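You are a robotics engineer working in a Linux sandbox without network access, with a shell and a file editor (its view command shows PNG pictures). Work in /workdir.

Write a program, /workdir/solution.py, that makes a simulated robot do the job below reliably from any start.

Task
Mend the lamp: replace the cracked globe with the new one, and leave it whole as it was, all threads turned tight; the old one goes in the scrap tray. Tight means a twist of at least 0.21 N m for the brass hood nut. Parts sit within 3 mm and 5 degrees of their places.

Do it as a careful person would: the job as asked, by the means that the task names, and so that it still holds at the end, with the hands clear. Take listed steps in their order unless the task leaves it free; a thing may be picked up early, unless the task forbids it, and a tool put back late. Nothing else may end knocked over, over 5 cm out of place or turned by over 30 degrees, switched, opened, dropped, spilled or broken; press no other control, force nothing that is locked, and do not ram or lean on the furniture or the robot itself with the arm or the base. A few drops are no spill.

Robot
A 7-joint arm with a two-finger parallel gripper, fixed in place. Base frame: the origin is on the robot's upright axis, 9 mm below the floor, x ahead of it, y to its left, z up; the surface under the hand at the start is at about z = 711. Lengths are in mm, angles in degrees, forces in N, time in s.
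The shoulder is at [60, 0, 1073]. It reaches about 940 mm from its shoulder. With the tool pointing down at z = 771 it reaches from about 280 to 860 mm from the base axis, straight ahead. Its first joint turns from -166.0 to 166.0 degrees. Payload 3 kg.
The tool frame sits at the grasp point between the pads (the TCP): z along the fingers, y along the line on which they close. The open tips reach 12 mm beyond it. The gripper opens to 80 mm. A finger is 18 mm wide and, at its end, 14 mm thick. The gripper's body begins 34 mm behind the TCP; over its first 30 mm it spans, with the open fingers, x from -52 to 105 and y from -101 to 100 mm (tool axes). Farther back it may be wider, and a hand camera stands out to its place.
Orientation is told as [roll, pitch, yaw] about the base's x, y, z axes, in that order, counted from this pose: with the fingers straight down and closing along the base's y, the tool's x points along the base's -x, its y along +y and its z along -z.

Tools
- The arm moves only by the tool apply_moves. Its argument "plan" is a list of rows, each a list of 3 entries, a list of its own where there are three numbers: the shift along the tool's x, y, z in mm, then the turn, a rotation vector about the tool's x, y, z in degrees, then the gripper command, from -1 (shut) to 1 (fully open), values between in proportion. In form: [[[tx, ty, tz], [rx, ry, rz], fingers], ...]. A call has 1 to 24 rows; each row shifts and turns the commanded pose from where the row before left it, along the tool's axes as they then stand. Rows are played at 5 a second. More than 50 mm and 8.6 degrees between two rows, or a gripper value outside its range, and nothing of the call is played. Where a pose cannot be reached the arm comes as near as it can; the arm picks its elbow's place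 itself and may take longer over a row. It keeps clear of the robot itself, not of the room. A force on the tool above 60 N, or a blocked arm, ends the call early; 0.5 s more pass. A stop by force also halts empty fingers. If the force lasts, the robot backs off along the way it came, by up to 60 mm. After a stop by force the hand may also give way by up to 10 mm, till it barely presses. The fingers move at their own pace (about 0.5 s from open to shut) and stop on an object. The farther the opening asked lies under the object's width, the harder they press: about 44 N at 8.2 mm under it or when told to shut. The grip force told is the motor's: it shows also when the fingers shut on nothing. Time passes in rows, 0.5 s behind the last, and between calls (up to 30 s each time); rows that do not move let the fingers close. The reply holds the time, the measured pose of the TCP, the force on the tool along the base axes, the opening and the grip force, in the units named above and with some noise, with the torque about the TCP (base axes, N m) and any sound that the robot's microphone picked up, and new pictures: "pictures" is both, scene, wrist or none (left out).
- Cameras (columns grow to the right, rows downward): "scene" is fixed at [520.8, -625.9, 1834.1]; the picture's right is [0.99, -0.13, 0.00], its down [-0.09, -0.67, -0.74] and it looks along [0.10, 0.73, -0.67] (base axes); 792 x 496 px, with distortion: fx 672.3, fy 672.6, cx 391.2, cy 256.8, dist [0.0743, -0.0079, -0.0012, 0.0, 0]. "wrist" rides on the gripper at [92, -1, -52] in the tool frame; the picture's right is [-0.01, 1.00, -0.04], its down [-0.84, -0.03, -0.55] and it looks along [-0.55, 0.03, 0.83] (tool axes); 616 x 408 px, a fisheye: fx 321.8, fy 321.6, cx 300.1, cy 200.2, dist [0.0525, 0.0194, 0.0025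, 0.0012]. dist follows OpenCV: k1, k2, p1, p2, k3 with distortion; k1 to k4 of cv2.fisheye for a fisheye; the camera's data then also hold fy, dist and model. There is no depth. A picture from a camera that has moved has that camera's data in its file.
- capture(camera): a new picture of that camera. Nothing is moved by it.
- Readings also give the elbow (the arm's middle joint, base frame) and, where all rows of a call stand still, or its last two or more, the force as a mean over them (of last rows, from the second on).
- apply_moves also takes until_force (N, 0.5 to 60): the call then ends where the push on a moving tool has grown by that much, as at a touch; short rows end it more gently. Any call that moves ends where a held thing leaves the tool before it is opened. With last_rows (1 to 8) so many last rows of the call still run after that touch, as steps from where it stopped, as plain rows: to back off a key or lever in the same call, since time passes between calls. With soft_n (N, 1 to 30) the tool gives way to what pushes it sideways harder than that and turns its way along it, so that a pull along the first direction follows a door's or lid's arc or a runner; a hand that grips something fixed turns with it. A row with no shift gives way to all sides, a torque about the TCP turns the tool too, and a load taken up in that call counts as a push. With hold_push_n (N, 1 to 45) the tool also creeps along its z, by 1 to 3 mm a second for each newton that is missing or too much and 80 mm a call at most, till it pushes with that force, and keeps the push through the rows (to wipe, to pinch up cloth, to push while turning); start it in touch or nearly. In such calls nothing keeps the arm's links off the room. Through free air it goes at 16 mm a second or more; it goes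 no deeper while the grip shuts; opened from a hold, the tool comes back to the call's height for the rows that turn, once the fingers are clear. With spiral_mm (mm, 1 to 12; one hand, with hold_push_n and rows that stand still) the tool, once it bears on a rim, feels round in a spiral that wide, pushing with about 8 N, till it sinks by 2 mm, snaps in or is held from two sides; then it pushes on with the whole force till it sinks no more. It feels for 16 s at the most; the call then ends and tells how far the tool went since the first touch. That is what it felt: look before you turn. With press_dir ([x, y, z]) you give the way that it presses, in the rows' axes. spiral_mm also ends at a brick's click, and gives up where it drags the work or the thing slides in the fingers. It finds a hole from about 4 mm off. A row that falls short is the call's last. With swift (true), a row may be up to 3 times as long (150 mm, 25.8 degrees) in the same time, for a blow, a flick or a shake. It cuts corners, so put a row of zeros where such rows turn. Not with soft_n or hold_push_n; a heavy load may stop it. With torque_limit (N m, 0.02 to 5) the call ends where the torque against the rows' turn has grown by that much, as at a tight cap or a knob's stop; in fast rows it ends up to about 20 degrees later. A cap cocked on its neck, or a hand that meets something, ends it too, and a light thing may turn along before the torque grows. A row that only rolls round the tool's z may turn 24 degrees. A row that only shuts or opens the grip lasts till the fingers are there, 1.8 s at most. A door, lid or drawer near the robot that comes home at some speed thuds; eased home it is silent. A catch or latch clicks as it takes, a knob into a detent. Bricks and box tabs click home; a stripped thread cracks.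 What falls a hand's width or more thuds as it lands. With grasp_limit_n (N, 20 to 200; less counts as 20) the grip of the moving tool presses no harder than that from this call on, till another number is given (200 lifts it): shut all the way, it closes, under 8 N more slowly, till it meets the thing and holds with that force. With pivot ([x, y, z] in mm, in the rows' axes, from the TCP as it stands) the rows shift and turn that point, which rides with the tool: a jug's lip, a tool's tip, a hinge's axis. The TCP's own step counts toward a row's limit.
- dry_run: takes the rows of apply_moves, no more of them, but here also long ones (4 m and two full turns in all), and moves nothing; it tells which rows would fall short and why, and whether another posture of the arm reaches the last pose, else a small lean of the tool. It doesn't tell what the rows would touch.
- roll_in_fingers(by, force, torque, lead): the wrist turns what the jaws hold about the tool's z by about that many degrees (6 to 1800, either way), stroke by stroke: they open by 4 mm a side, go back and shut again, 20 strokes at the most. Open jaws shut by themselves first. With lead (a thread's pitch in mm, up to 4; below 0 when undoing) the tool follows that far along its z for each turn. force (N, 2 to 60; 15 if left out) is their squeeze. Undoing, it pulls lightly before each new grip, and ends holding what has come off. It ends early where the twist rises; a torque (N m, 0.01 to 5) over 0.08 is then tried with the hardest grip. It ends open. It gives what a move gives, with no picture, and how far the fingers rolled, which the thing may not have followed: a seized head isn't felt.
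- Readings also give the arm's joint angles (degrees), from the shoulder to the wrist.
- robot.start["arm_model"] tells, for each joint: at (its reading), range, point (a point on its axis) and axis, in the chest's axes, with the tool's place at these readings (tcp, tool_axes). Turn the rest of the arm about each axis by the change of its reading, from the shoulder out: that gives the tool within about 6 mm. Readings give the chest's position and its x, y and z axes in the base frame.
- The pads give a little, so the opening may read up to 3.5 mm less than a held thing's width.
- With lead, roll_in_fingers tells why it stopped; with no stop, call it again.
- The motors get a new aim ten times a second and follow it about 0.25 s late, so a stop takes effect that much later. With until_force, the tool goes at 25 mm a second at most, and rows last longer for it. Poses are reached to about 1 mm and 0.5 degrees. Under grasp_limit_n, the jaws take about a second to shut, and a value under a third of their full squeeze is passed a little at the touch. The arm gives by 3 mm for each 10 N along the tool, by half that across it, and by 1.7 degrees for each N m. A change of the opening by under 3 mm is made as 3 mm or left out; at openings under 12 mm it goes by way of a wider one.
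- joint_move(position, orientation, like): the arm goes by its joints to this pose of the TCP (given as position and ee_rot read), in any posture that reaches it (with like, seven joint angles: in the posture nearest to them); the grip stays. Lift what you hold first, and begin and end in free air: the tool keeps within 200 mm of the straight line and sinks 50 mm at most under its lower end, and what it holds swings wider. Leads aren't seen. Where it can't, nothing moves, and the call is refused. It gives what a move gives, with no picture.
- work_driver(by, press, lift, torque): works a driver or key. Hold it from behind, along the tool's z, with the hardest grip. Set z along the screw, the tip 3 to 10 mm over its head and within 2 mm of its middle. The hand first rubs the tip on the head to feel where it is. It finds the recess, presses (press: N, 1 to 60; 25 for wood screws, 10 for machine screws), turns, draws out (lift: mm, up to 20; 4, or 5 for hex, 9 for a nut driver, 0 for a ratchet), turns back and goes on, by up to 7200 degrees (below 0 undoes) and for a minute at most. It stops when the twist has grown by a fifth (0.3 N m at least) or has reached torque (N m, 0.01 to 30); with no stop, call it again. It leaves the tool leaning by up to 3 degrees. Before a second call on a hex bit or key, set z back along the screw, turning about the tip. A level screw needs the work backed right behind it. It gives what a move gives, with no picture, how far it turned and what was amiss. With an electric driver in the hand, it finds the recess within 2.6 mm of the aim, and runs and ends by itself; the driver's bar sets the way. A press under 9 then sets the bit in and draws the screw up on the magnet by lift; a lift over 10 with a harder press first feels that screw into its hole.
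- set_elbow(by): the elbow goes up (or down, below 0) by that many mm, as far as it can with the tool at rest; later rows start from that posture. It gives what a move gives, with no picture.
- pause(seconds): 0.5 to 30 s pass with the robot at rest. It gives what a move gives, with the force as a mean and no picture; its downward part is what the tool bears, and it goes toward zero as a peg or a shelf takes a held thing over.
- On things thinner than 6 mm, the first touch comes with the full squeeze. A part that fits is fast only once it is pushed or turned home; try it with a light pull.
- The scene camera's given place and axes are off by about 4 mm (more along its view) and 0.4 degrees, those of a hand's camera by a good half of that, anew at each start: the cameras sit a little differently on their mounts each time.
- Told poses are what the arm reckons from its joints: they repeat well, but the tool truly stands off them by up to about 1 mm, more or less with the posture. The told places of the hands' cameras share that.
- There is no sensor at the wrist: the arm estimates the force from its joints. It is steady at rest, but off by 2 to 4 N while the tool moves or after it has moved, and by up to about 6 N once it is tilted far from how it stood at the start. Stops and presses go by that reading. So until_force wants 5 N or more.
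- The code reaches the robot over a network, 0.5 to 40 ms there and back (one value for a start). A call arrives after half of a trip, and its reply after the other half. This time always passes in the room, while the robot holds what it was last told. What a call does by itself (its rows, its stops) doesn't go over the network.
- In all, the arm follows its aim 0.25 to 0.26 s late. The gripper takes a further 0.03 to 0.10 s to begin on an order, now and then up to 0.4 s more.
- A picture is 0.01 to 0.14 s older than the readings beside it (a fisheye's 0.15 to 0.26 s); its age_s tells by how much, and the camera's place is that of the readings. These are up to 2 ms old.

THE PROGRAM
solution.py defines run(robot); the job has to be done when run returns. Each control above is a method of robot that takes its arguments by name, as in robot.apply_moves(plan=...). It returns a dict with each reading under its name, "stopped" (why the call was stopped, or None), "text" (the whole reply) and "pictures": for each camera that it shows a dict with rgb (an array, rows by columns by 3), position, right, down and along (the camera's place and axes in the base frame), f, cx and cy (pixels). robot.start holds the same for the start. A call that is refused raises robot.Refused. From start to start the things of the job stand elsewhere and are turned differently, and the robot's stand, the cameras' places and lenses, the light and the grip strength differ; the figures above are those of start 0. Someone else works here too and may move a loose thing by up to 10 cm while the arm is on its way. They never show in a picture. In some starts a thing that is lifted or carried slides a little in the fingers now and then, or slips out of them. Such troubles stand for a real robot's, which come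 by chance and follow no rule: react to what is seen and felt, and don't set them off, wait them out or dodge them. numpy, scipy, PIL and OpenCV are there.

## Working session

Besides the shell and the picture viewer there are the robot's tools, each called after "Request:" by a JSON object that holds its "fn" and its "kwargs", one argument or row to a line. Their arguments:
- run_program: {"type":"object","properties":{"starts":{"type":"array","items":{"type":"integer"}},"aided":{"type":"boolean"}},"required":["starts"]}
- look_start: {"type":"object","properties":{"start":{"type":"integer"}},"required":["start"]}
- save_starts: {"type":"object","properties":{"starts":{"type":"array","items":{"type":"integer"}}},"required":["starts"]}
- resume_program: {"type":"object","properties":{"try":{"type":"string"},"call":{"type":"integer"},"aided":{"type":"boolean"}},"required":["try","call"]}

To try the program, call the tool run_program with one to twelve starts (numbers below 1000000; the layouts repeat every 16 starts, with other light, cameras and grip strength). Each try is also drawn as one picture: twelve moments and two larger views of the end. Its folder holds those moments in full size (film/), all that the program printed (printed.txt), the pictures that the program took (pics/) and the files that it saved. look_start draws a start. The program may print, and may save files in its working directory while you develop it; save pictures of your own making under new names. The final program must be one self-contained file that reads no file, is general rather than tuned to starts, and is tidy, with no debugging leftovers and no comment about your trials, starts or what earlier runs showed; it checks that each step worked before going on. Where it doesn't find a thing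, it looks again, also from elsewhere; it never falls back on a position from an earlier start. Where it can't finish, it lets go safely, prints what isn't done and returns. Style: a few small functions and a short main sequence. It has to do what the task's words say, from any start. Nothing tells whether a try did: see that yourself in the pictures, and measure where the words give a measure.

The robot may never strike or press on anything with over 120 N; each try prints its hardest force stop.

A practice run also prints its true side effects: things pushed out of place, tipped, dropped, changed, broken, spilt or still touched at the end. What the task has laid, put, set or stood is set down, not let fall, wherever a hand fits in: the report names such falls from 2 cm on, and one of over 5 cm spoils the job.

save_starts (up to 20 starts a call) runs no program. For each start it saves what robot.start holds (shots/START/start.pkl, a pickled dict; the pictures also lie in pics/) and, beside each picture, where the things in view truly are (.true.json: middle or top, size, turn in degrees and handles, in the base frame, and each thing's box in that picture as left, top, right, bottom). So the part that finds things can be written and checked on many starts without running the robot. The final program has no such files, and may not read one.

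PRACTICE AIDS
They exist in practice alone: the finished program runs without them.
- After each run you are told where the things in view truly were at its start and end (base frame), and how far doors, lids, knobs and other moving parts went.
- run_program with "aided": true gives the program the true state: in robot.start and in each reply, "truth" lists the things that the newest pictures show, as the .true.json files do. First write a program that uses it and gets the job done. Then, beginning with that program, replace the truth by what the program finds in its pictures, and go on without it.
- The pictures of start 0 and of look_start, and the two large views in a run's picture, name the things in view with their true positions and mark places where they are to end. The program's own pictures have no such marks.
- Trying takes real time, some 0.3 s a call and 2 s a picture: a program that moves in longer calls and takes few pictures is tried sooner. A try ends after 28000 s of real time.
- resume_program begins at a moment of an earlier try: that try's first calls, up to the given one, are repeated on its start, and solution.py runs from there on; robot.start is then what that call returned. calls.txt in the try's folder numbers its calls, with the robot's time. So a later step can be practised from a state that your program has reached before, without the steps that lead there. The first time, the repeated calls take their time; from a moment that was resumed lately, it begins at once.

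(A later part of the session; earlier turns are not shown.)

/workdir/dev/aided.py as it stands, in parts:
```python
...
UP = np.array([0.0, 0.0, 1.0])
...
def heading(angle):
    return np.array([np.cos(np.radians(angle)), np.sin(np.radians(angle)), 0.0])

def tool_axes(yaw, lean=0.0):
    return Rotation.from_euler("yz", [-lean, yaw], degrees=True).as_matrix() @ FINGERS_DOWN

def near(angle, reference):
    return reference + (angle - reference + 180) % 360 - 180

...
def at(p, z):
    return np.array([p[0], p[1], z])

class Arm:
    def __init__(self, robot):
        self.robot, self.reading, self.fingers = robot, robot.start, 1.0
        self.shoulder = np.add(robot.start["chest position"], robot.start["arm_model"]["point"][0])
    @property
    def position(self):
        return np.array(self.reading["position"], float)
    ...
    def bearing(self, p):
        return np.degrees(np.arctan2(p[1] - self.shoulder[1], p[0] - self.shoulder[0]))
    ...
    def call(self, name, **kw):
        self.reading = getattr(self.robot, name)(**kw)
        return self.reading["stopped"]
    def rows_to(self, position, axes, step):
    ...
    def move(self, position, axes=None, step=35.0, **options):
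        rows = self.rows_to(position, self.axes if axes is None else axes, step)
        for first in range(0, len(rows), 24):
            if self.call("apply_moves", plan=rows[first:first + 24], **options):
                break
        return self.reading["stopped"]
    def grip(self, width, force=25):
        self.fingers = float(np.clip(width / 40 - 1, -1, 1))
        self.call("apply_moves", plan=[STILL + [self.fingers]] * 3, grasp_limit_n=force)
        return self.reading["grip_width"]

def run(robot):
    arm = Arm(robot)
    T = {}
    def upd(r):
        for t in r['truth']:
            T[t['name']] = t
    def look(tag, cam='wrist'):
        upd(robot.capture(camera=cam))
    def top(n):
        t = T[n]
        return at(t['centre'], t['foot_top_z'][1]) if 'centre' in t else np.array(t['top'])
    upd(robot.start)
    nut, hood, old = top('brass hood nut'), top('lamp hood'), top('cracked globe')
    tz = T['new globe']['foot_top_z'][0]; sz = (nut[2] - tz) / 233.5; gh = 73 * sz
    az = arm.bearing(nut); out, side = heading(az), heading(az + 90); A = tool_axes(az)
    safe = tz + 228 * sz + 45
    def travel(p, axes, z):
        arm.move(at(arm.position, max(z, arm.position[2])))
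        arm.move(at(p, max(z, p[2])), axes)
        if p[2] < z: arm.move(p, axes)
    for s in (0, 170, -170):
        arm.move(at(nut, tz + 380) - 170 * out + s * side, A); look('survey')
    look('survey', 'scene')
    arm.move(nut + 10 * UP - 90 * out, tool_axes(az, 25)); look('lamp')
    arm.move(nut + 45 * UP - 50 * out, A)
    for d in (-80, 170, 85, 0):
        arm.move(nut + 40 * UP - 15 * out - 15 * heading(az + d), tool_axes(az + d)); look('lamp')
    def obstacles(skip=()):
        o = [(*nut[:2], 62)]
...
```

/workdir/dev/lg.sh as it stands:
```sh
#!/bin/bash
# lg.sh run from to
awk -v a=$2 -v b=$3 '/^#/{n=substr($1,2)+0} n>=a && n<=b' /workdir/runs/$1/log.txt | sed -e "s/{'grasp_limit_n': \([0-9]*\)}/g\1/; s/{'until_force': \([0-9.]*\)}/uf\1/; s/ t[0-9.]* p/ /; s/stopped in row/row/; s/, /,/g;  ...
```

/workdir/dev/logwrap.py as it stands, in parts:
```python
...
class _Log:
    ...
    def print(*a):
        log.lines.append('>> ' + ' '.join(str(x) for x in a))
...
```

```bash
cd /workdir; python3 dev/slides.py runs/008*; dev/lg.sh 008_start15 66 108 200 | grep -v "pic[0-9]*$"; python3 - <<'EOF'
import re,glob,numpy as np,cv2
im=np.full((900,1300,3),255,np.uint8)
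for i,r in enumerate(['10','2','3','6']):
    L=[l for l in open(f'runs/008_start{r}/log.txt') if ' twist ' in l[:12]]
    t=[float(re.search(r'Tz(\S+)',l)[1]) for l in L]; w=[float(re.search(r' w([\d.]+)/',l)[1]) for l in L]
    y=[(k-20,re.search(r'nut \(\[.*?\], (\S+),',l)[1]) for k,l in enumerate(L) if 'nut (' in l]
    print(r,'free',t[:20]);print('  tight',t[20:]);print('  w',w[20::2]);print('  yaw',y)
EOF
```

```text
== runs/008_start10
  # 152 t 393.0 held 1.9 brass hood nut off [ 0.3  0.7 -5. ] -> [ 0.4  0.6 -6.6] tilt 0 w 20.8 22.4 
== runs/008_start15
  # 84 t 306.0 MOVED scrap tray [  1 -10   0] dist 195 0
  # 84 t 306.0 held 18.4 cracked globe off [ -0.7  -0.8 -20.2] -> [   4.3   -3.4 -183.1] tilt 90 w 80.0 0.0 
  # 85 t 307.6 MOVED cracked globe [-5  2  0] dist 253 90
== runs/008_start2
  # 29 t 279.9 held 6.7 brass hood nut off [ 0.1  0.1 -8.5] -> [ -0.2  -0.3 -10.4] tilt 1 w 21.9 60.7 
  # 51 t 306.7 held 5.0 lamp hood off [ -0.4  -0.1 -12.7] -> [  10.6  -11.7 -244.6] tilt 0 w 14.7 0.1 LEFT
  # 55 t 312.4 MOVED lamp hood [ 0 -6  1] dist 30 0
  # 72 t 338.6 held 4.2 cracked globe off [  0.1  -0.6 -14.4] -> [ -0.2  -0.7 -35.9] tilt 0 w 46.9 25.2 
  # 132 t 417.4 held 2.0 lamp hood off [  0.    0.1 -13.5] -> [  0.1   0.  -20.5] tilt 0 w 29.4 20.9 
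  # 159 t 506.9 held 68.5 brass hood nut off [ 0.4 -0.4 -5.6] -> [ 0.6 -1.2 -9.6] tilt 0 w 35.4 0.1 
== runs/008_start3
  # 36 t 204.5 held 17.3 brass hood nut off [-0.1  0.3 -7.2] -> [  5.6 -10.7  -6.9] tilt 0 w 49.9 0.1 
  # 81 t 268.8 held 19.2 cracked globe off [ -0.4   0.3 -21.6] -> [ -3.4  -7.8 -29.7] tilt 0 w 80.1 0.0 
  # 132 t 339.0 held 2.1 lamp hood off [  0.9   1.  -13.6] -> [  0.1  -0.1 -18.3] tilt 0 w 33.0 22.6 
== runs/008_start5
  # 28 t 193.9 held 6.7 brass hood nut off [ 0.1 -0.2 -5.9] -> [ 0.3  0.8 -7.8] tilt 0 w 26.4 58.3 
  # 105 t 297.9 held 3.6 new globe off [  0.3   0.6 -23.4] -> [  27.4   -8.2 -273. ] tilt 91 w 40.6 0.1 LEFT
  # 106 t 300.1 MOVED new globe [ 5  2 -1] dist 402 90
== runs/008_start6
  # 116 t 451.6 held 15.5 new globe off [ -0.3  -0.6 -12.1] -> [ -1.3  -1.6 -18.1] tilt 0 w 79.7 0.0 
#66 move  [684.4,370.6,892.1] [-0.2,50.0,-149.6] F[0.8,0.4,0.9] Tz-0.13 w79.8/0.0 
#67 move uf9 [685.2,369.7,855.2] [-0.1,50.0,-149.6] F[0.5,0.7,1.7] Tz-0.17 w79.8/0.1 
#69 grip g25 [685.2,369.7,855.2] [-0.1,50.0,-149.6] F[0.3,0.7,1.5] Tz-0.17 w48.2/25.1 
#71 move  [685.1,369.5,988.5] [-0.1,50.0,-149.6] F[1.1,-0.9,-1.8] Tz-0.13 w48.2/25.3  |cracked globe ([685,370,968],-48,0)
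#73 move  [412.7,464.3,988.8] [-0.2,50.1,-127.2] F[0.1,-0.3,0.0] Tz-0.11 w48.2/25.0  |cracked globe ([413,464,968],-25,0)
#75 move  [413.2,465.0,933.3] [-0.1,49.6,-127.1] F[0.7,-1.3,0.3] Tz-0.04 w48.2/25.4 ['out of reach,approached as far as the arm can: row 2 (row 2: joint 6 at its end (1 is at the shoulder); short by 6
#77 move  [414.0,465.9,928.1] [-0.1,49.1,-127.1] F[0.3,-0.4,-0.2] Tz-0.08 w48.2/24.9 ['out of reach,approached as far as the arm can: row 1 (row 1: joint 6 at its end (1 is at the shoulder); short by 
#78 move uf7 [415.2,467.0,909.3] [0.1,47.5,-126.9] F[0.4,-0.2,0.6] Tz-0.16 w48.2/25.2 ['out of reach,approached as far as the arm can: row 9 (row 9: joint 6 at its end (1 is at the shoulder); short by
#79 move uf7 [415.1,467.1,904.0] [0.1,47.0,-126.9] F[-0.6,-1.5,0.2] Tz-0.15 w48.2/25.3 ['out of reach,approached as far as the arm can: row 3 (row 3: joint 6 at its end (1 is at the shoulder); short b
#80 move uf7 [415.4,467.4,899.3] [0.1,47.0,-126.9] F[0.8,-0.8,0.1] Tz-0.04 w48.2/25.0 ['out of reach,approached as far as the arm can: row 3 (row 3: joint 6 at its end (1 is at the shoulder); short by
#81 move uf7 [415.6,467.6,893.5] [0.2,46.5,-126.9] F[-0.1,-1.0,-0.5] Tz-0.07 w48.2/25.3 ['out of reach,approached as far as the arm can: row 3 (row 3: joint 6 at its end (1 is at the shoulder); short 
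#82 move uf7 [416.2,468.4,889.1] [0.3,46.0,-126.8] F[-0.3,-0.6,-1.0] Tz-0.05 w48.2/25.2 ['out of reach,approached as far as the arm can: row 3 (row 3: joint 6 at its end (1 is at the shoulder); short 
#83 move uf7 [416.7,468.8,883.2] [0.3,45.6,-126.8] F[0.1,-0.5,-0.1] Tz0.0 w48.2/25.2 ['out of reach,approached as far as the arm can: row 3 (row 3: joint 6 at its end (1 is at the shoulder); short by 
#84 grip g25 [415.7,468.4,883.1] [0.3,45.6,-126.8] F[0.1,-0.6,-0.3] Tz-0.03 w80.0/0.0 ['heard: thud'] |cracked globe ([420,465,700],-24,90) |scrap tray top ([414,455,676],-57,None) |scrap tray ([414,4
#85 move  [416.7,468.5,953.1] [0.3,45.5,-126.8] F[0.9,-1.0,-1.7] Tz-0.06 w80.0/0.1  |cracked globe ([415,467,700],-24,90)
#87 move  [364.3,437.3,1000.4] [0.3,45.6,-126.9] F[1.7,-0.1,0.5] Tz0.03 w80.0/0.0 
#88 move  [365.6,437.7,1000.4] [-0.3,-0.2,-127.2] F[0.5,0.0,-0.4] Tz-0.14 w80.0/0.0 
>> globe grasp 130.0 -37.0
#89 travel>move  [364.7,437.3,1000.7] [-0.2,-0.1,-127.2] F[0.1,0.4,-0.5] Tz-0.09 w80.0/0.1 
#90 travel>move  [662.8,265.6,982.3] [0.2,0.0,44.1] F[-0.2,0.1,-0.8] Tz-0.07 w80.0/0.1 
#91 travel>move  [699.3,244.4,980.0] [0.3,0.1,20.9] F[-0.9,0.2,-0.3] Tz-0.13 w80.0/0.1 
#93 move  [699.5,244.2,979.8] [-0.3,0.2,111.3] F[-0.8,-0.1,-0.1] Tz-0.04 w80.0/0.0 
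#95 move  [700.1,244.2,980.0] [-0.1,0.0,150.6] F[0.9,0.1,-0.2] Tz-0.03 w80.0/0.0 
#97 move  [755.7,264.7,979.9] [0.0,50.0,150.9] F[-1.6,0.7,-0.2] Tz-0.13 w80.0/0.1 
#98 move  [758.2,263.9,844.0] [-2.7,47.4,148.4] F[4.0,-1.8,15.0] Tz-0.42 w80.0/0.0 
#100 move  [763.0,263.5,828.6] [-5.4,44.6,146.4] F[0.2,0.1,0.0] Tz-0.11 w80.0/0.0 ['stops so far: 1,the hardest at 60 N','row 3: the force on the tool passed its limit at 60 N (the readings are from a
#102 move uf9 [763.8,259.5,815.2] [-4.1,45.9,146.8] F[1.6,-0.1,-0.4] Tz-0.26 w80.0/0.0 ['stops so far: 1,the hardest at 60 N','row 4: touch']
#104 grip g25 [764.3,258.6,815.7] [-3.8,46.3,147.2] F[3.0,-4.0,1.3] Tz-0.18 w0.0/15.1 ['stops so far: 1,the hardest at 60 N']
#106 move  [760.5,260.7,800.7] [-5.8,43.6,145.1] F[12.0,-12.0,11.5] Tz-0.46 w0.0/15.3 ['stops so far: 1,the hardest at 60 N']
#108 move  [742.9,282.0,982.4] [-3.8,47.0,147.5] F[0.5,1.1,0.0] Tz-0.28 w0.0/15.4 ['stops so far: 1,the hardest at 60 N']
10 free [0.15, 0.01, 0.06, 0.07, 0.14, -0.02, 0.11, 0.17, 0.05, 0.23, 0.04, 0.05, -0.02, 0.2, 0.21, -0.01, 0.08, 0.15, 0.19, 0.07]
  tight [0.48, 0.37, 0.45, 0.61, 0.68, 0.51, 0.58, 0.45, 0.66, 0.49, 0.62, 0.45, 0.29, 0.34, 0.48, 0.31, 0.38, 0.13, 0.26, 0.17, 0.43, 0.35, 0.42, 0.61, 0.59, 0.61, 0.54, 0.49, 0.57, 0.49, 0.44, 0.38]
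  w [20.5, 20.5, 20.5, 20.8, 21.0, 21.2, 21.5, 21.5, 21.2, 21.0, 20.8, 20.8, 21.0, 21.2, 21.5, 21.5]
  yaw [(0, '-68'), (1, '-71'), (2, '-73'), (3, '-76'), (4, '-78'), (5, '-80'), (6, '-81'), (7, '-82'), (10, '-83'), (18, '-84'), (25, '-85'), (30, '-86')]
2 free [0.01, -0.11, -0.05, 0.03, 0.01, 0.04, 0.07, -0.05, -0.07, 0.01, 0.09, 0.1, 0.14, -0.03, -0.14, -0.04, -0.14, -0.12, -0.18, -0.17]
  tight [-0.05, 0.07, 0.32, 0.41, 0.37, 0.51, 0.66, 0.57, 0.34, 0.54, 0.51, 0.43, 0.32, 0.23, 0.19, -0.1, -0.01, 0.02, 0.02, -0.12, 0.06, 0.4, 0.52, 0.48, 0.42, 0.33, 0.37, 0.37, 0.53, 0.42, 0.35, 0.35]
  w [21.9, 21.9, 21.9, 22.1, 22.1, 22.3, 22.8, 23.0, 22.8, 22.3, 21.9, 21.9, 22.3, 22.5, 22.8, 22.8]
  yaw [(1, '-80'), (2, '-82'), (3, '-84'), (4, '-86'), (5, '-88'), (6, '-90'), (7, '-92'), (8, '-94'), (9, '-95'), (10, '-97'), (14, '-98'), (24, '-99'), (29, '-100')]
3 free [-0.14, -0.1, 0.0, -0.03, 0.02, -0.14, -0.06, -0.05, -0.1, 0.06, -0.03, 0.09, -0.14, -0.03, 0.17, -0.02, -0.01, -0.13, -0.11, -0.01]
  tight [-0.12, -0.22, 0.01, 0.34, 0.57, 0.62, 0.54, 0.69, 0.59, 0.52, 0.93, 1.0, 0.77, 1.1, 0.88, 0.93, 1.39, 1.38, 1.32, 1.45, 1.23, 1.27, 1.17, 1.14, 1.0, 1.11, 1.19, 0.98, 1.11, 0.61, 0.91, 0.83]
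  w [25.3, 25.3, 25.3, 25.3, 24.9, 24.6, 24.4, 24.4, 24.4, 24.4, 24.9, 25.1, 25.3, 25.5, 25.5, 25.3]
  yaw [(0, '-105'), (1, '-108'), (2, '-111'), (3, '-113'), (4, '-116'), (5, '-118'), (6, '-120'), (7, '-121'), (8, '-122'), (9, '-123'), (10, '-125'), (11, '-127'), (12, '-129'), (13, '-132'), (14, '-134'), (15, '-137'), (16, '-139'), (17, '-140'), (18, '-142'), (19, '-143'), (20, '-144'), (22, '-145'), (24, '-146'), (26, '-147'), (28, '-148'), (31, '-149')]
6 free [0.08, 0.0, 0.03, 0.07, 0.2, 0.14, 0.17, 0.13, 0.13, 0.07, 0.15, 0.14, 0.09, 0.07, 0.13, 0.1, 0.08, 0.05, 0.01, 0.08]
  tight [0.57, 0.4, 0.51, 0.31, 0.47, 0.48, 0.48, 0.4, 0.4, 0.38, 0.13, 0.22, 0.33, 0.49, 0.41, 0.47, 0.55, 0.57, 0.55, 0.51, 0.41, 0.5, 0.3, 0.35, 0.34, 0.23, 0.35, 0.2, 0.25, 0.33, 0.48, 0.52]
  w [23.8, 23.9, 24.2, 24.2, 24.1, 23.9, 23.7, 23.2, 23.4, 23.7, 24.1, 24.4, 24.2, 23.9, 23.4, 23.2]
  yaw [(0, '-172'), (1, '-174'), (2, '-175'), (7, '-176'), (16, '-177'), (17, '-178'), (18, '-179'), (19, '-180'), (22, '180'), (28, '179')]
```

```bash
cd /workdir && sed -i "s/ {extra or ''}{tr}\")/ {extra or ''} q{[int(q) for q in r.get('joint angles', [])]}{tr}\")/" dev/logwrap.py && python3 - <<'EOF'
s=open('dev/aided.py').read()
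s=s[:s.index("    nut, hood, old = top(")]+'''    lamp = top('brass hood nut'); tz = T['new globe']['foot_top_z'][0]
    for force in (200, 200, 200, 25, 25, 25):
        g = top('new globe'); b = arm.bearing(g)
        if T['new globe']['tilt'] > 5: break
        yaw = np.degrees(np.arctan2(*(lamp - g)[1::-1])); yaw = b + np.clip(near(yaw, b + 45) - b, -90, 180)
        A = tool_axes(yaw)
        if arm.position[2] > tz + 300: arm.move(at(g, tz + 330) - 50 * heading(b), A); arm.move(g + 130 * UP - 20 * heading(b), A); look('g')
        for k in range(2): arm.move(top('new globe') + 20 * UP, A); upd(arm.reading)
        g = top('new globe'); arm.move(g + 20 * UP, A); arm.move(g - 28 * UP, A, step=8); arm.grip(0, force)
        p = arm.position + 70 * UP - 10 * heading(b)
        for k in range(8): arm.move(p + (k % 2) * 40 * UP, A, step=20)
        upd(arm.reading)
        if arm.reading['grip_width'] > 30: arm.move(arm.position - (T['new globe']['foot_top_z'][0] - tz) * UP, step=10)
        arm.grip(80); arm.move(at(arm.position, tz + 110)); upd(arm.reading)
'''
open('solution.py','w').write(s+open('dev/logwrap.py').read())
EOF
```

```text
(no output)
```

Request:
{"fn": "run_program", "kwargs": {
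  "starts": [1,2,3,10,16,17,18,23],
  "aided": true
}}

```text
start 1: the program ran to its end; ended at 122 s after 99 calls; force stops 0; side effects: none; picture: runs/009_start1/film.png
truly, at the start (base frame, mm): new globe middle [620.0, 170.0, 783.0], turned -15.0 degrees; lamp hood middle [630.0, 358.0, 939.0], turned -50.0 degrees; brass hood nut middle [630.0, 358.0, 960.0], turned -50.0 degrees; cracked globe middle [630.0, 358.0, 899.0], turned -50.0 degrees; scrap tray top [531.0, 660.0, 753.0], turned -18.0 degrees
truly, at the end (base frame, mm): new globe middle [562.0, 157.0, 783.0], turned -26.0 degrees; lamp hood middle [630.0, 358.0, 939.0], turned -50.0 degrees; brass hood nut middle [630.0, 358.0, 960.0], turned -50.0 degrees; cracked globe middle [630.0, 358.0, 899.0], turned -50.0 degrees; scrap tray top [531.0, 660.0, 753.0], turned -18.0 degrees; leaflet middle [981.0, 336.0, 874.0], turned -63.0 degrees
[] real 104

start 2: the program ran to its end; ended at 125 s after 99 calls; force stops 0; side effects: none; picture: runs/009_start2/film.png
truly, at the start (base frame, mm): new globe middle [662.0, -168.0, 716.0], turned -168.0 degrees; lamp hood middle [644.0, -33.0, 872.0], turned -91.0 degrees; brass hood nut middle [644.0, -33.0, 892.0], turned -91.0 degrees; cracked globe middle [644.0, -33.0, 831.0], turned -91.0 degrees; scrap tray top [594.0, 157.0, 686.0], turned -53.0 degrees; scrap tray middle [594.0, 157.0, 699.0], turned -53.0 degrees
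truly, at the end (base frame, mm): new globe middle [607.0, -154.0, 716.0], turned -169.0 degrees; scrap tray top [594.0, 157.0, 686.0], turned -53.0 degrees; leaflet middle [893.0, -215.0, 797.0], turned -85.0 degrees; scrap tray middle [594.0, 157.0, 699.0], turned -53.0 degrees
[] real 120

start 3: the program ran to its end; ended at 120 s after 98 calls; force stops 0; side effects: none; picture: runs/009_start3/film.png
truly, at the start (base frame, mm): new globe middle [717.0, 209.0, 745.0], turned 83.0 degrees; lamp hood middle [667.0, 340.0, 919.0], turned -48.0 degrees; brass hood nut middle [667.0, 340.0, 942.0], turned -48.0 degrees; cracked globe middle [667.0, 340.0, 874.0], turned -48.0 degrees; scrap tray top [420.0, 595.0, 712.0], turned -33.0 degrees
truly, at the end (base frame, mm): new globe middle [664.0, 194.0, 745.0], turned 82.0 degrees; lamp hood middle [667.0, 340.0, 919.0], turned -48.0 degrees; leaflet middle [1035.0, 261.0, 841.0], turned -53.0 degrees
[] real 96

start 10: the program ran to its end; ended at 129 s after 99 calls; force stops 0; side effects: none; picture: runs/009_start10/film.png
truly, at the start (base frame, mm): new globe middle [578.0, 514.0, 713.0], turned -90.0 degrees; lamp hood middle [538.0, 635.0, 862.0], turned -39.0 degrees; brass hood nut middle [538.0, 635.0, 882.0], turned -39.0 degrees; cracked globe middle [538.0, 635.0, 823.0], turned -39.0 degrees; scrap tray top [320.0, 723.0, 684.0], turned 12.0 degrees
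truly, at the end (base frame, mm): new globe middle [531.0, 469.0, 713.0], turned -91.0 degrees; lamp hood middle [538.0, 635.0, 862.0], turned -39.0 degrees; scrap tray middle [320.0, 723.0, 697.0], turned 12.0 degrees; leaflet middle [868.0, 636.0, 800.0], turned -55.0 degrees
[] real 107

start 16: the program ran to its end; ended at 124 s after 99 calls; force stops 0; side effects: none; picture: runs/009_start16/film.png
truly, at the start (base frame, mm): new globe middle [641.0, 189.0, 747.0], turned -40.0 degrees; lamp hood middle [628.0, 452.0, 914.0], turned -79.0 degrees; brass hood nut middle [628.0, 452.0, 936.0], turned -79.0 degrees; cracked globe middle [628.0, 452.0, 871.0], turned -79.0 degrees; scrap tray top [525.0, 643.0, 715.0], turned -73.0 degrees
truly, at the end (base frame, mm): new globe middle [581.0, 169.0, 747.0], turned -37.0 degrees; lamp hood middle [628.0, 452.0, 914.0], turned -79.0 degrees; brass hood nut middle [628.0, 452.0, 936.0], turned -79.0 degrees; cracked globe middle [628.0, 452.0, 871.0], turned -79.0 degrees; leaflet middle [923.0, 242.0, 843.0], turned -58.0 degrees
[] real 106

start 17: the program ran to its end; ended at 124 s after 99 calls; force stops 0; side effects: none; picture: runs/009_start17/film.png
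truly, at the start (base frame, mm): new globe middle [620.0, 170.0, 783.0], turned -15.0 degrees; lamp hood middle [630.0, 358.0, 939.0], turned -50.0 degrees; brass hood nut middle [630.0, 358.0, 960.0], turned -50.0 degrees; cracked globe middle [630.0, 358.0, 899.0], turned -50.0 degrees; scrap tray top [531.0, 660.0, 753.0], turned -18.0 degrees
truly, at the end (base frame, mm): new globe middle [565.0, 150.0, 783.0], turned -16.0 degrees; lamp hood middle [630.0, 358.0, 939.0], turned -50.0 degrees; brass hood nut middle [630.0, 358.0, 960.0], turned -50.0 degrees; cracked globe middle [630.0, 358.0, 899.0], turned -50.0 degrees; scrap tray top [531.0, 660.0, 753.0], turned -18.0 degrees; leaflet middle [981.0, 336.0, 874.0], turned -63.0 degrees
[] real 104

start 18: the program ran to its end; ended at 126 s after 99 calls; force stops 0; side effects: none; picture: runs/009_start18/film.png
truly, at the start (base frame, mm): new globe middle [662.0, -168.0, 716.0], turned -168.0 degrees; lamp hood middle [644.0, -33.0, 872.0], turned -91.0 degrees; brass hood nut middle [644.0, -33.0, 892.0], turned -91.0 degrees; cracked globe middle [644.0, -33.0, 831.0], turned -91.0 degrees; scrap tray top [594.0, 156.0, 686.0], turned -53.0 degrees
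truly, at the end (base frame, mm): new globe middle [608.0, -152.0, 716.0], turned -169.0 degrees; lamp hood middle [644.0, -33.0, 872.0], turned -91.0 degrees; scrap tray top [594.0, 156.0, 686.0], turned -53.0 degrees; leaflet middle [893.0, -215.0, 797.0], turned -85.0 degrees; scrap tray middle [594.0, 156.0, 699.0], turned -53.0 degrees
[] real 114

start 23: the program ran to its end; ended at 124 s after 99 calls; force stops 0; side effects: none; picture: runs/009_start23/film.png
truly, at the start (base frame, mm): new globe middle [676.0, -427.0, 770.0], turned 75.0 degrees; lamp hood middle [726.0, -232.0, 929.0], turned -96.0 degrees; brass hood nut middle [726.0, -232.0, 950.0], turned -96.0 degrees; cracked globe middle [726.0, -232.0, 888.0], turned -96.0 degrees; scrap tray top [671.0, 95.0, 740.0], turned -127.0 degrees
truly, at the end (base frame, mm): new globe middle [626.0, -393.0, 770.0], turned 75.0 degrees; scrap tray top [671.0, 95.0, 740.0], turned -127.0 degrees; leaflet middle [961.0, -402.0, 857.0], turned -85.0 degrees
[] real 103
```

```bash
cd /workdir && python3 dev/slides.py runs/009*; grep -h "grip {" runs/009_start{2,3,10,16,17,18,23}/log.txt | grep -v w80 | grep -v w79 | awk 'NR%6==1' | sed 's/.* w/w/' | cut -c1-80
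```

```text
== runs/009_start1
  # 41 t 50.9 held 1.9 new globe off [-0.1 -0.1 -6.3] -> [  0.8   2.2 -45.5] tilt 2 w 49.2 39.2 
  # 57 t 70.0 held 1.3 new globe off [-0.5  0.3 -6.4] -> [  0.    2.  -40.7] tilt 0 w 49.6 20.9 
== runs/009_start10
== runs/009_start16
== runs/009_start17
== runs/009_start18
== runs/009_start2
== runs/009_start23
  # 18 t 22.7 held 12.5 new globe off [-0.3 -0.7 -5.8] -> [-0.3 -1.7 -7.9] tilt 0 w 80.1 0.1 
  # 50 t 60.0 held 12.5 new globe off [ 0.3  0.1 -5.5] -> [-0.9  1.4 -7.5] tilt 0 w 79.9 0.1 
  # 66 t 81.0 held 12.6 new globe off [ 0.7  0.2 -5.9] -> [-0.1  0.2 -7.6] tilt 0 w 79.6 0.0 
  # 82 t 102.5 held 13.1 new globe off [ 0.3  1.2 -6.6] -> [ 0.2  1.2 -8.4] tilt 0 w 80.1 0.0 
== runs/009_start3
  # 25 t 31.6 held 1.4 new globe off [ 0.3 -0.8 -9. ] -> [  4.1   0.9 -79.4] tilt 0 w 0.0 46.1 LEFT
  # 81 t 99.4 held 12.4 new globe off [  0.    0.2 -10.3] -> [  0.   -0.8 -13.3] tilt 0 w 79.6 0.0 
w47.6/64.3 ['the forearm leant on something, up to 5 N', 'stops so far: 1'] q[-5
w52.8/60.3  q[20, 50, -2, 90, 4, 39, -95] |new globe ([717, 210, 745], 83, 0)
w44.5/40.0  q[38, 63, 7, 73, -10, 44, -58] |new globe ([579, 514, 713], -90, 0)
w51.7/62.1  q[28, 40, -9, 111, 13, 28, -83] |new globe ([640, 189, 747], -39, 0)
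w50.2/31.2  q[11, 33, 4, 118, -5, 28, -66] |new globe ([620, 170, 783], -14, 0)
w47.5/33.8 ['stops so far: 1'] q[-10, 45, -4, 106, 7, 28, -118] |new globe ([663
w46.1/67.7  q[-28, 59, -9, 70, 11, 50, -115]
```

```bash
cd /workdir && dev/lg.sh 009_start2 1 12 260; grep -c leant runs/*/log.txt | grep -v ":0"; dev/lg.sh 009_start18 1 4 260; ls runs/009_start2/film | head -20
```

```text
#1 move  [613.9,-155.4,1011.7] [-0.1,0.1,98.1] F[-0.6,-0.5,-0.4] Tz0.0 w80.0/0.0  q[1,8,-17,117,3,54,-115] |leaflet ([893,-215,797],-85,0)
#2 move  [642.8,-161.9,879.9] [0.2,0.0,97.4] F[0.2,-1.9,1.5] Tz0.14 w80.0/0.0  q[-1,25,-14,115,9,40,-118]
#3 look:g pic2
#4 move  [662.5,-167.6,770.0] [0.1,0.0,97.3] F[0.2,-0.1,-0.1] Tz0.09 w80.0/0.1  q[-4,40,-11,108,13,32,-121]
#5 move  [662.1,-167.8,769.8] [0.1,0.0,97.4] F[-0.4,-0.3,-0.2] Tz0.09 w80.0/0.0  q[-4,40,-11,108,13,32,-121]
#6 move  [661.1,-167.6,770.2] [-0.4,0.2,97.9] F[0.1,-0.2,-1.0] Tz0.02 w80.0/0.1  q[-4,40,-11,108,13,31,-122]
#7 move  [662.2,-168.6,737.0] [-0.1,-0.2,97.4] F[-1.0,-0.5,0.8] Tz0.04 w80.0/0.1 ['the forearm leant on something,up to 49 N','stops so far: 1','row 7: the arm was blocked'] q[-5,45,-9,106,14,29,-122]
#8 grip g200 [662.1,-168.5,737.0] [-0.2,-0.2,97.5] F[-0.9,-0.6,0.9] Tz0.04 w47.6/64.3 ['the forearm leant on something,up to 5 N','stops so far: 1'] q[-5,45,-9,106,14,29,-122]
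#9 move  [652.7,-166.2,806.9] [-0.1,-0.2,97.4] F[-1.4,-1.0,-1.7] Tz-0.09 w47.6/63.9 ['the forearm leant on something,up to 5 N','stops so far: 1'] q[-4,34,-11,111,11,34,-121] |new globe ([653,-165,786],-168,0)
#10 move  [652.3,-164.9,847.2] [0.1,0.3,97.5] F[-0.4,-1.2,-1.5] Tz-0.08 w47.6/63.8 ['stops so far: 1'] q[-3,30,-12,112,9,38,-119] |new globe ([652,-165,826],-168,1)
#11 move  [652.5,-165.9,807.6] [0.0,-0.1,97.9] F[0.0,-2.3,-0.5] Tz-0.02 w47.6/64.1 ['stops so far: 1'] q[-5,34,-10,111,10,34,-120] |new globe ([653,-166,787],-168,0)
#12 move  [651.7,-166.3,845.8] [0.2,-0.1,97.4] F[-1.7,-1.4,-1.3] Tz-0.15 w47.6/63.7 ['stops so far: 1'] q[-2,30,-13,112,10,38,-120] |new globe ([652,-166,825],-168,0)
runs/009_start18/log.txt:4
runs/009_start2/log.txt:9
#1 move  [613.6,-154.5,1011.5] [0.2,0.0,97.6] F[-1.8,-1.3,0.1] Tz0.05 w79.9/0.0  q[-6,8,-8,117,1,54,-114] |leaflet ([893,-215,797],-85,0) |scrap tray ([594,156,699],-53,0)
#2 move  [643.5,-162.5,879.8] [0.1,0.1,97.4] F[-0.6,-1.1,-0.4] Tz0.14 w79.9/0.0  q[-8,24,-7,115,4,40,-115]
#3 look:g pic2
#4 move  [661.9,-167.9,771.2] [-0.5,-0.1,97.8] F[-0.9,-0.8,0.7] Tz-0.02 w79.9/0.0  q[-11,39,-4,108,6,31,-117]
00_0s.png
01_12s.png
02_23s.png
03_35s.png
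04_48s.png
05_61s.png
06_67s.png
07_78s.png
08_90s.png
09_102s.png
10_115s.png
11_125s.png
```

View /workdir/runs/009_start2/film.png

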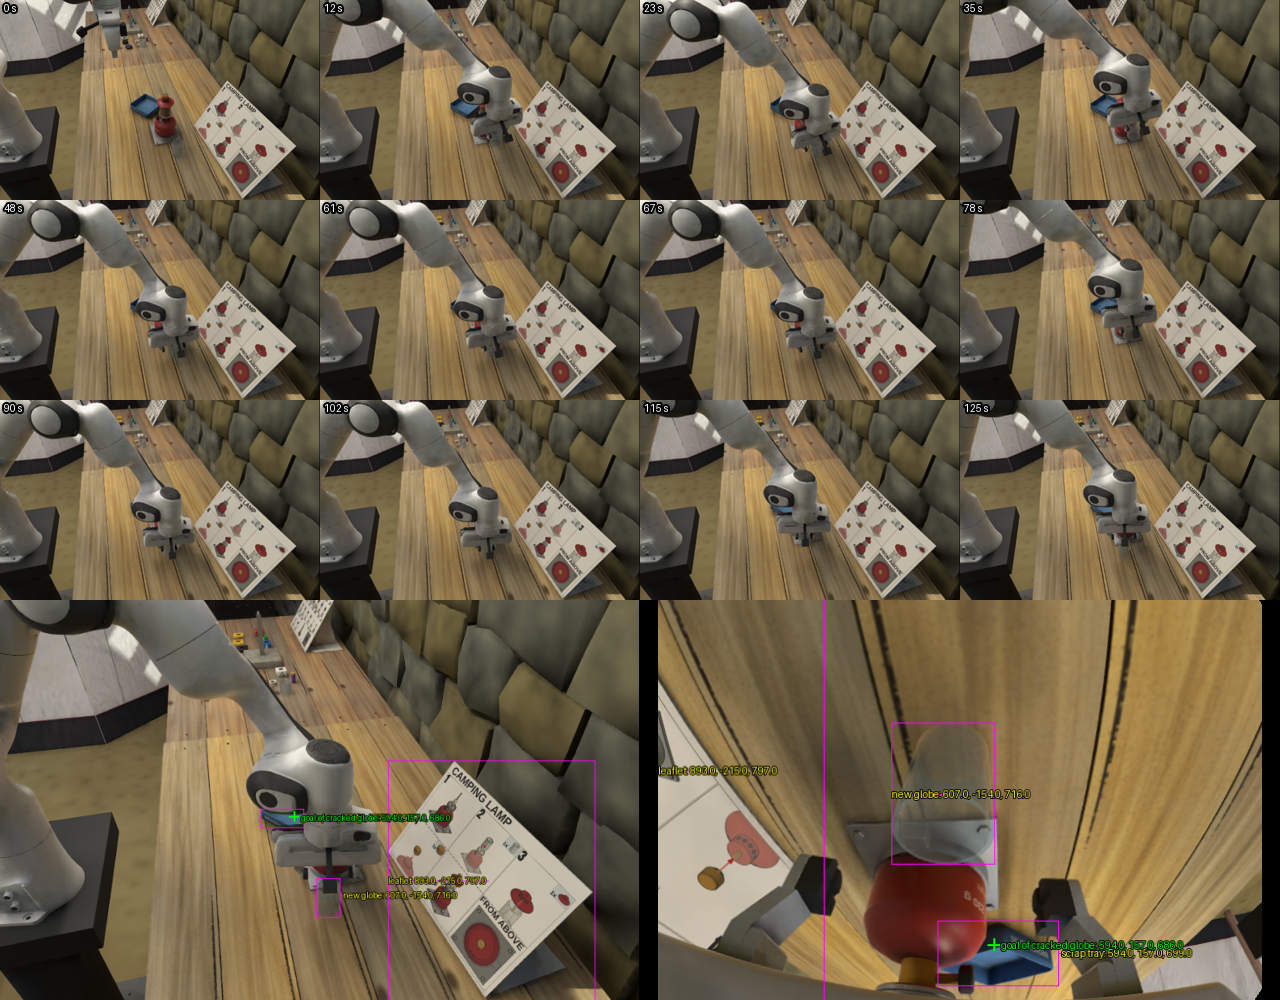

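```bash
cd /workdir && python3 - <<'EOF'
s=open('dev/aided.py').read()
s=s[:s.index("def run(robot):")].replace('robot.start["arm_model"]["point"][0]','[60,0,0]')+'''def run(robot):
    arm = Arm(robot); L = np.array([538., 635, 0]); az = arm.bearing(L); A = tool_axes(az, 8)
    arm.grip(80); arm.move(at(L, 900), A); arm.move(at(L, 853), A, step=6); arm.grip(0, 200)
    arm.move(at(L, 962), step=7); T = np.array([320., 723, 0]); arm.move(at(T, 962), tool_axes(70, 8)); arm.move(at(T, 770)); arm.move(at(T, 746), step=3); arm.grip(80); arm.move(at(T, 930))
    for name, kw in (('set_elbow', dict(by=100)), ('dry_run', dict(plan=[[[0, 0, 0], [0, 60, 0], 1], [[300, 0, 0], [0, 0, 0], 1], [[0,0,0],[0,0,200],1]])), ('dry_run', dict(plan=[[[0, 0, 0], [0, 10, 0], 1]])), ('pause', dict(seconds=1))):
        r = getattr(robot, name)(**kw); print({k: v for k, v in r.items() if k not in ('truth', 'pictures')} if name == 'dry_run' else list(r))
    print(list(robot.capture(camera='wrist')), list(robot.start))
'''
open('solution.py','w').write(s+open('dev/logwrap.py').read())
EOF
```

```text
(no output)
```

Request:
{"fn": "resume_program", "kwargs": {
  "try": "runs/007_start10",
  "call": 66,
  "aided": true
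}}

```text
start 10: the program ran to its end; ended at 296 s after 15 calls; force stops 0; side effects: none; picture: runs/010_start10/film.png
truly, at the start (base frame, mm): new globe middle [578.0, 514.0, 713.0], turned -90.0 degrees; lamp hood middle [538.0, 635.0, 862.0], turned -39.0 degrees; brass hood nut middle [538.0, 635.0, 882.0], turned -39.0 degrees; cracked globe middle [538.0, 635.0, 823.0], turned -39.0 degrees; scrap tray top [320.0, 723.0, 684.0], turned 12.0 degrees
truly, at the end (base frame, mm): new globe middle [578.0, 514.0, 713.0], turned -90.0 degrees; lamp hood middle [549.0, 426.0, 692.0], turned -9.0 degrees; brass hood nut middle [411.0, 468.0, 688.0], turned 124.0 degrees; cracked globe middle [320.0, 723.0, 716.0], turned 61.0 degrees; scrap tray top [320.0, 723.0, 684.0], turned 12.0 degrees; scrap tray middle [320.0, 723.0, 697.0], turned 12.0 degrees
[">> ['stopped', 'text', 'taken', 'truth', 'pictures'] ['stopped', 'text', 'time', 'position', 'ee_rot', 'ft_force', 'wrist_torque', 'grip_width', 'grasp_force', 'joint angles', 'elbow', 'chest position', 'chest axes', 'taken', 'truth', 'pictures', 'arm_model']"] real 19
```

```bash
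cd /workdir && tail -10 runs/010_start10/log.txt | cut -c1-900; python3 - <<'EOF'
s=open('dev/aided.py').read()
head=s[:s.index("    for s in (0, 170, -170):")]
body='''    rng = np.random.default_rng(int(robot.start['pictures']['wrist']['f'] * 10))
    for s in (0, 170, -170):
        arm.move(at(nut, tz + 380) - 170 * out + s * side, A); look('survey')
    arm.move(nut + 10 * UP - 90 * out, tool_axes(az, 25)); look('lamp')
    arm.move(nut + 45 * UP - 50 * out, A)
    for d in (-80, 170, 85, 0):
        arm.move(nut + 40 * UP - 15 * out - 15 * heading(az + d), tool_axes(az + d)); look('lamp')
    def views(n):
        robot.pause(seconds=4); look('fallen ' + n, 'scene')
        for s in (-130, 130):
            arm.move(at(nut, tz + 380) - 170 * out + s * side, A); look('fallen ' + n)
        t = T[n]; c = np.array(t['centre']); print('LANDED', n, 'at', np.round([(c - nut) @ out, (c - nut) @ side, t['foot_top_z'][0] - tz]), 'tilt', t['tilt'])
        if c[2] > tz and 380 < np.linalg.norm((c - arm.shoulder)[:2]) < 780:
            z = safe if np.linalg.norm((c - nut)[:2]) < 190 else tz + 140
            for d in (-45, 45):
                travel(at(c, z), tool_axes(arm.bearing(c) + d), z if d > 0 else safe); look('fallen ' + n)
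        arm.move(at(arm.position, safe))
    def drop(n, z):
        arm.move(at(arm.position, z), step=7)
        arm.move(at(nut, z), A); look('held ' + n)
        a = rng.uniform(130, 230); d = rng.uniform(20, 150); down = rng.random() < 0.35
        p = at(nut, z) + d * heading(az + a)
        if down: d = 150; p = at(nut, z) + d * heading(az + a); arm.move(p); p = p - rng.uniform(30, 150) * UP
        rows = arm.rows_to(p, A, 20); rows[-1][2] = 1.0; arm.fingers = 1.0
        arm.call('apply_moves', plan=rows); print('DROP', n, round(d), round(a), round(p[2] - tz)); views(n)
    arm.grip(45, 200); arm.move(nut - 3 * UP, A, step=10); look('at nut')
    for i in range(6):
        if arm.call('roll_in_fingers', by=-1800, force=25, lead=-1.0, torque=0.8): break
    arm.fingers = -1; arm.move(arm.position + 30 * UP, step=8); arm.move(arm.position, A); arm.call('set_elbow', by=100)
    drop('brass hood nut', nut[2] + 35)
    travel(hood + 45 * UP, A, safe); arm.grip(60); look('over hood')
    arm.move(hood + (13 - 13 * sz) * UP, A, step=8); arm.grip(0, 200); look('held hood'); drop('lamp hood', hood[2] + 52)
    travel(old + 55 * UP, A, safe); look('over old')
    arm.move(old + max(-4, 31.5 * sz - 32.5) * UP, step=5); arm.grip(0, 200); look('held old'); drop('cracked globe', tz + 228 * sz + gh + 8)
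'''
open('solution.py','w').write(head+body+open('dev/logwrap.py').read())
EOF
```

```text
#11  {'by': 100} t294.6 p[319.6, 722.7, 930.1] [-0.2, -8.0, 70.0] F[0.3, -0.7, 0.8] Tz0.16 w80.0/0.0 ['out of reach, approached as far as the arm can: row 1'] q[59, 44, 15, 75, -13, 52, 6]
>> ['stopped', 'text', 'time', 'position', 'ee_rot', 'ft_force', 'wrist_torque', 'grip_width', 'grasp_force', 'joint angles', 'elbow', 'out of reach, approached as far as the arm can', 'chest position', 'chest axes', 'truth', 'pictures']
#12   tNone pNone None FNone Tz0 wNone/None ['would fall short: row 1, 2, 3 (row 1: the arm is stretched; short by 0.0 mm and 42.0 degrees; no clear posture reaches the last pose from here; it doe'] q[]
>> {'stopped': None, 'text': 'would fall short: row 1, 2, 3 (row 1: the arm is stretched; short by 0.0 mm and 42.0 degrees; no clear posture reaches the last pose from here; it does with the tool turned by [28.0, -2.0, -10.0] degrees about the base axes)', 'would fall short': 'row 1, 2, 3 (row 1: the arm is stretched; short by 0.0 mm and 42.0 degrees; no clear posture reaches the last pose from here; it does with the tool turned by [28.0, -2.0, -10.0] degrees about the base axes)'}
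#13   tNone pNone None FNone Tz0 wNone/None ['every row is in reach'] q[]
>> {'stopped': None, 'text': 'every row is in reach', 'every row is in reach': ''}
#14  {'seconds': 1} t296.1 p[319.7, 722.7, 930.0] [-0.2, -8.0, 70.0] F[0.3, -0.8, 0.8] Tz0.17 w80.0/0.1  q[59, 44, 15, 75, -13, 52, 6]
>> ['stopped', 'text', 'time', 'position', 'ee_rot', 'ft_force', 'mean force', 'wrist_torque', 'grip_width', 'grasp_force', 'joint angles', 'elbow', 'chest position', 'chest axes', 'truth', 'pictures']
#15  pic1
>> ['stopped', 'text', 'taken', 'truth', 'pictures'] ['stopped', 'text', 'time', 'position', 'ee_rot', 'ft_force', 'wrist_torque', 'grip_width', 'grasp_force', 'joint angles', 'elbow', 'chest position', 'chest axes', 'taken', 'truth', 'pictures', 'arm_model']
```

Request:
{"fn": "run_program", "kwargs": {
  "starts": [4,7,9,11,12,13,14,24],
  "aided": true
}}

```text
start 4: the program ran to its end; ended at 273 s after 96 calls; force stops 0; side effects: mend globe old was dropped, not set down; mend hood was dropped, not set down; picture: runs/011_start4/film.png
truly, at the start (base frame, mm): new globe middle [755.0, 222.0, 793.0], turned 77.0 degrees; lamp hood middle [629.0, 418.0, 968.0], turned -51.0 degrees; brass hood nut middle [629.0, 418.0, 991.0], turned -51.0 degrees; cracked globe middle [629.0, 418.0, 923.0], turned -51.0 degrees; scrap tray top [434.0, 611.0, 759.0], turned -42.0 degrees
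truly, at the end (base frame, mm): new globe middle [755.0, 222.0, 793.0], turned 77.0 degrees; lamp hood middle [471.0, 429.0, 769.0], turned -50.0 degrees; brass hood nut middle [453.0, 296.0, 764.0], turned -32.0 degrees; cracked globe middle [544.0, 303.0, 793.0], turned -50.0 degrees; scrap tray top [434.0, 611.0, 759.0], turned -42.0 degrees; scrap tray middle [434.0, 611.0, 773.0], turned -42.0 degrees
['>> LANDED cracked globe at [-137.  -42.    0.] tilt 0'] real 260

start 7: the program ran to its end; ended at 315 s after 97 calls; force stops 0; side effects: mend globe old was dropped, not set down; mend hood was dropped, not set down; picture: runs/011_start7/film.png
truly, at the start (base frame, mm): new globe middle [676.0, -427.0, 770.0], turned 75.0 degrees; lamp hood middle [726.0, -232.0, 929.0], turned -96.0 degrees; brass hood nut middle [726.0, -232.0, 950.0], turned -96.0 degrees; cracked globe middle [726.0, -232.0, 888.0], turned -96.0 degrees; scrap tray top [671.0, 95.0, 740.0], turned -127.0 degrees
truly, at the end (base frame, mm): new globe middle [676.0, -427.0, 770.0], turned 75.0 degrees; lamp hood middle [598.0, -287.0, 748.0], turned -101.0 degrees; brass hood nut middle [502.0, -322.0, 747.0], turned 123.0 degrees; cracked globe middle [614.0, -119.0, 770.0], turned -97.0 degrees; scrap tray top [671.0, 95.0, 740.0], turned -127.0 degrees; scrap tray middle [671.0, 95.0, 754.0], turned -127.0 degrees
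['>> LANDED cracked globe at [-143.   70.    0.] tilt 0'] real 282

start 9: the program ran to its end; ended at 326 s after 95 calls; force stops 0; side effects: mend globe old was dropped, not set down; mend hood was dropped, not set down; picture: runs/011_start9/film.png
truly, at the start (base frame, mm): new globe middle [669.0, 350.0, 755.0], turned -166.0 degrees; lamp hood middle [588.0, 468.0, 930.0], turned -42.0 degrees; brass hood nut middle [588.0, 468.0, 953.0], turned -42.0 degrees; cracked globe middle [588.0, 468.0, 884.0], turned -42.0 degrees; scrap tray top [478.0, 688.0, 721.0], turned -28.0 degrees
truly, at the end (base frame, mm): new globe middle [669.0, 350.0, 755.0], turned -166.0 degrees; lamp hood middle [468.0, 400.0, 738.0], turned -52.0 degrees; brass hood nut middle [458.0, 349.0, 726.0], turned 174.0 degrees; cracked globe middle [19.0, 575.0, 744.0], turned 116.0 degrees; scrap tray top [478.0, 688.0, 721.0], turned -28.0 degrees
['>> LANDED cracked globe at [-355.  457.   -9.] tilt 90'] real 273

start 11: the program ran to its end; ended at 378 s after 89 calls; force stops 0; side effects: mend globe old on the floor; mend globe old was dropped, not set down; mend nut was dropped, not set down; picture: runs/011_start11/film.png
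truly, at the start (base frame, mm): new globe middle [614.0, 319.0, 703.0], turned -35.0 degrees; lamp hood middle [546.0, 565.0, 852.0], turned -38.0 degrees; brass hood nut middle [546.0, 565.0, 872.0], turned -38.0 degrees; cracked globe middle [546.0, 565.0, 813.0], turned -38.0 degrees; scrap tray top [343.0, 676.0, 674.0], turned -53.0 degrees
truly, at the end (base frame, mm): new globe middle [614.0, 319.0, 703.0], turned -35.0 degrees; lamp hood middle [517.0, 435.0, 682.0], turned -37.0 degrees; brass hood nut middle [478.0, 511.0, 678.0], turned 30.0 degrees; scrap tray top [343.0, 676.0, 674.0], turned -53.0 degrees; scrap tray middle [343.0, 676.0, 686.0], turned -53.0 degrees
['>> LANDED cracked globe at [-183. -102. -672.] tilt 90'] real 397

start 12: the program ran to its end; ended at 435 s after 91 calls; force stops 0; side effects: mend hood on the floor; mend globe old was dropped, not set down; mend nut was dropped, not set down; picture: runs/011_start12/film.png
truly, at the start (base frame, mm): new globe middle [581.0, -158.0, 816.0], turned 88.0 degrees; lamp hood middle [713.0, -20.0, 999.0], turned -85.0 degrees; brass hood nut middle [713.0, -20.0, 1023.0], turned -85.0 degrees; cracked globe middle [713.0, -20.0, 952.0], turned -85.0 degrees; scrap tray top [695.0, 342.0, 781.0], turned -45.0 degrees
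truly, at the end (base frame, mm): new globe middle [581.0, -158.0, 816.0], turned 88.0 degrees; brass hood nut middle [598.0, -72.0, 786.0], turned 65.0 degrees; cracked globe middle [501.0, -88.0, 803.0], turned -51.0 degrees; scrap tray top [695.0, 342.0, 781.0], turned -45.0 degrees
['>> LANDED cracked globe at [-210.  -74.  -11.] tilt 90'] real 355

start 13: the program ran to its end; ended at 327 s after 88 calls; force stops 0; side effects: mend globe old was dropped, not set down; mend nut was dropped, not set down; picture: runs/011_start13/film.png
truly, at the start (base frame, mm): new globe middle [573.0, 336.0, 868.0], turned -38.0 degrees; lamp hood middle [451.0, 445.0, 1053.0], turned -38.0 degrees; brass hood nut middle [451.0, 445.0, 1077.0], turned -38.0 degrees; cracked globe middle [451.0, 445.0, 1005.0], turned -38.0 degrees; scrap tray top [253.0, 523.0, 832.0], turned -76.0 degrees
truly, at the end (base frame, mm): new globe middle [573.0, 336.0, 868.0], turned -38.0 degrees; lamp hood middle [312.0, 365.0, 842.0], turned -135.0 degrees; brass hood nut middle [300.0, 435.0, 837.0], turned -64.0 degrees; cracked globe middle [353.0, 166.0, 856.0], turned -13.0 degrees; scrap tray top [252.0, 528.0, 832.0], turned -74.0 degrees; scrap tray middle [252.0, 528.0, 847.0], turned -74.0 degrees
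['>> LANDED cracked globe at [-274. -110.  -12.] tilt 90'] real 271

start 14: the program ran to its end; ended at 317 s after 93 calls; force stops 0; side effects: mend globe old was dropped, not set down; picture: runs/011_start14/film.png
truly, at the start (base frame, mm): new globe middle [319.0, -679.0, 837.0], turned 36.0 degrees; lamp hood middle [395.0, -557.0, 1012.0], turned -129.0 degrees; brass hood nut middle [395.0, -557.0, 1035.0], turned -129.0 degrees; cracked globe middle [395.0, -557.0, 966.0], turned -129.0 degrees; scrap tray top [595.0, -282.0, 803.0], turned -103.0 degrees
truly, at the end (base frame, mm): 
['>> LANDED cracked globe at [  0.   0. 129.] tilt 0'] real 291

start 24: the program ran to its end; ended at 261 s after 77 calls; force stops 0; side effects: mend globe old was dropped, not set down; picture: runs/011_start24/film.png
truly, at the start (base frame, mm): new globe middle [476.0, 528.0, 683.0], turned -24.0 degrees; lamp hood middle [384.0, 376.0, 849.0], turned -44.0 degrees; brass hood nut middle [384.0, 376.0, 871.0], turned -44.0 degrees; cracked globe middle [384.0, 376.0, 806.0], turned -44.0 degrees; scrap tray top [302.0, 611.0, 651.0], turned -73.0 degrees
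truly, at the end (base frame, mm): new globe middle [476.0, 528.0, 683.0], turned -24.0 degrees; lamp hood middle [211.0, 125.0, 660.0], turned 75.0 degrees; brass hood nut middle [404.0, 169.0, 655.0], turned -116.0 degrees; cracked globe middle [96.0, 254.0, 671.0], turned 51.0 degrees; scrap tray top [302.0, 611.0, 651.0], turned -73.0 degrees; scrap tray middle [302.0, 611.0, 664.0], turned -73.0 degrees
['>> LANDED cracked globe at [-280.  138.  -10.] tilt 90'] real 241
```

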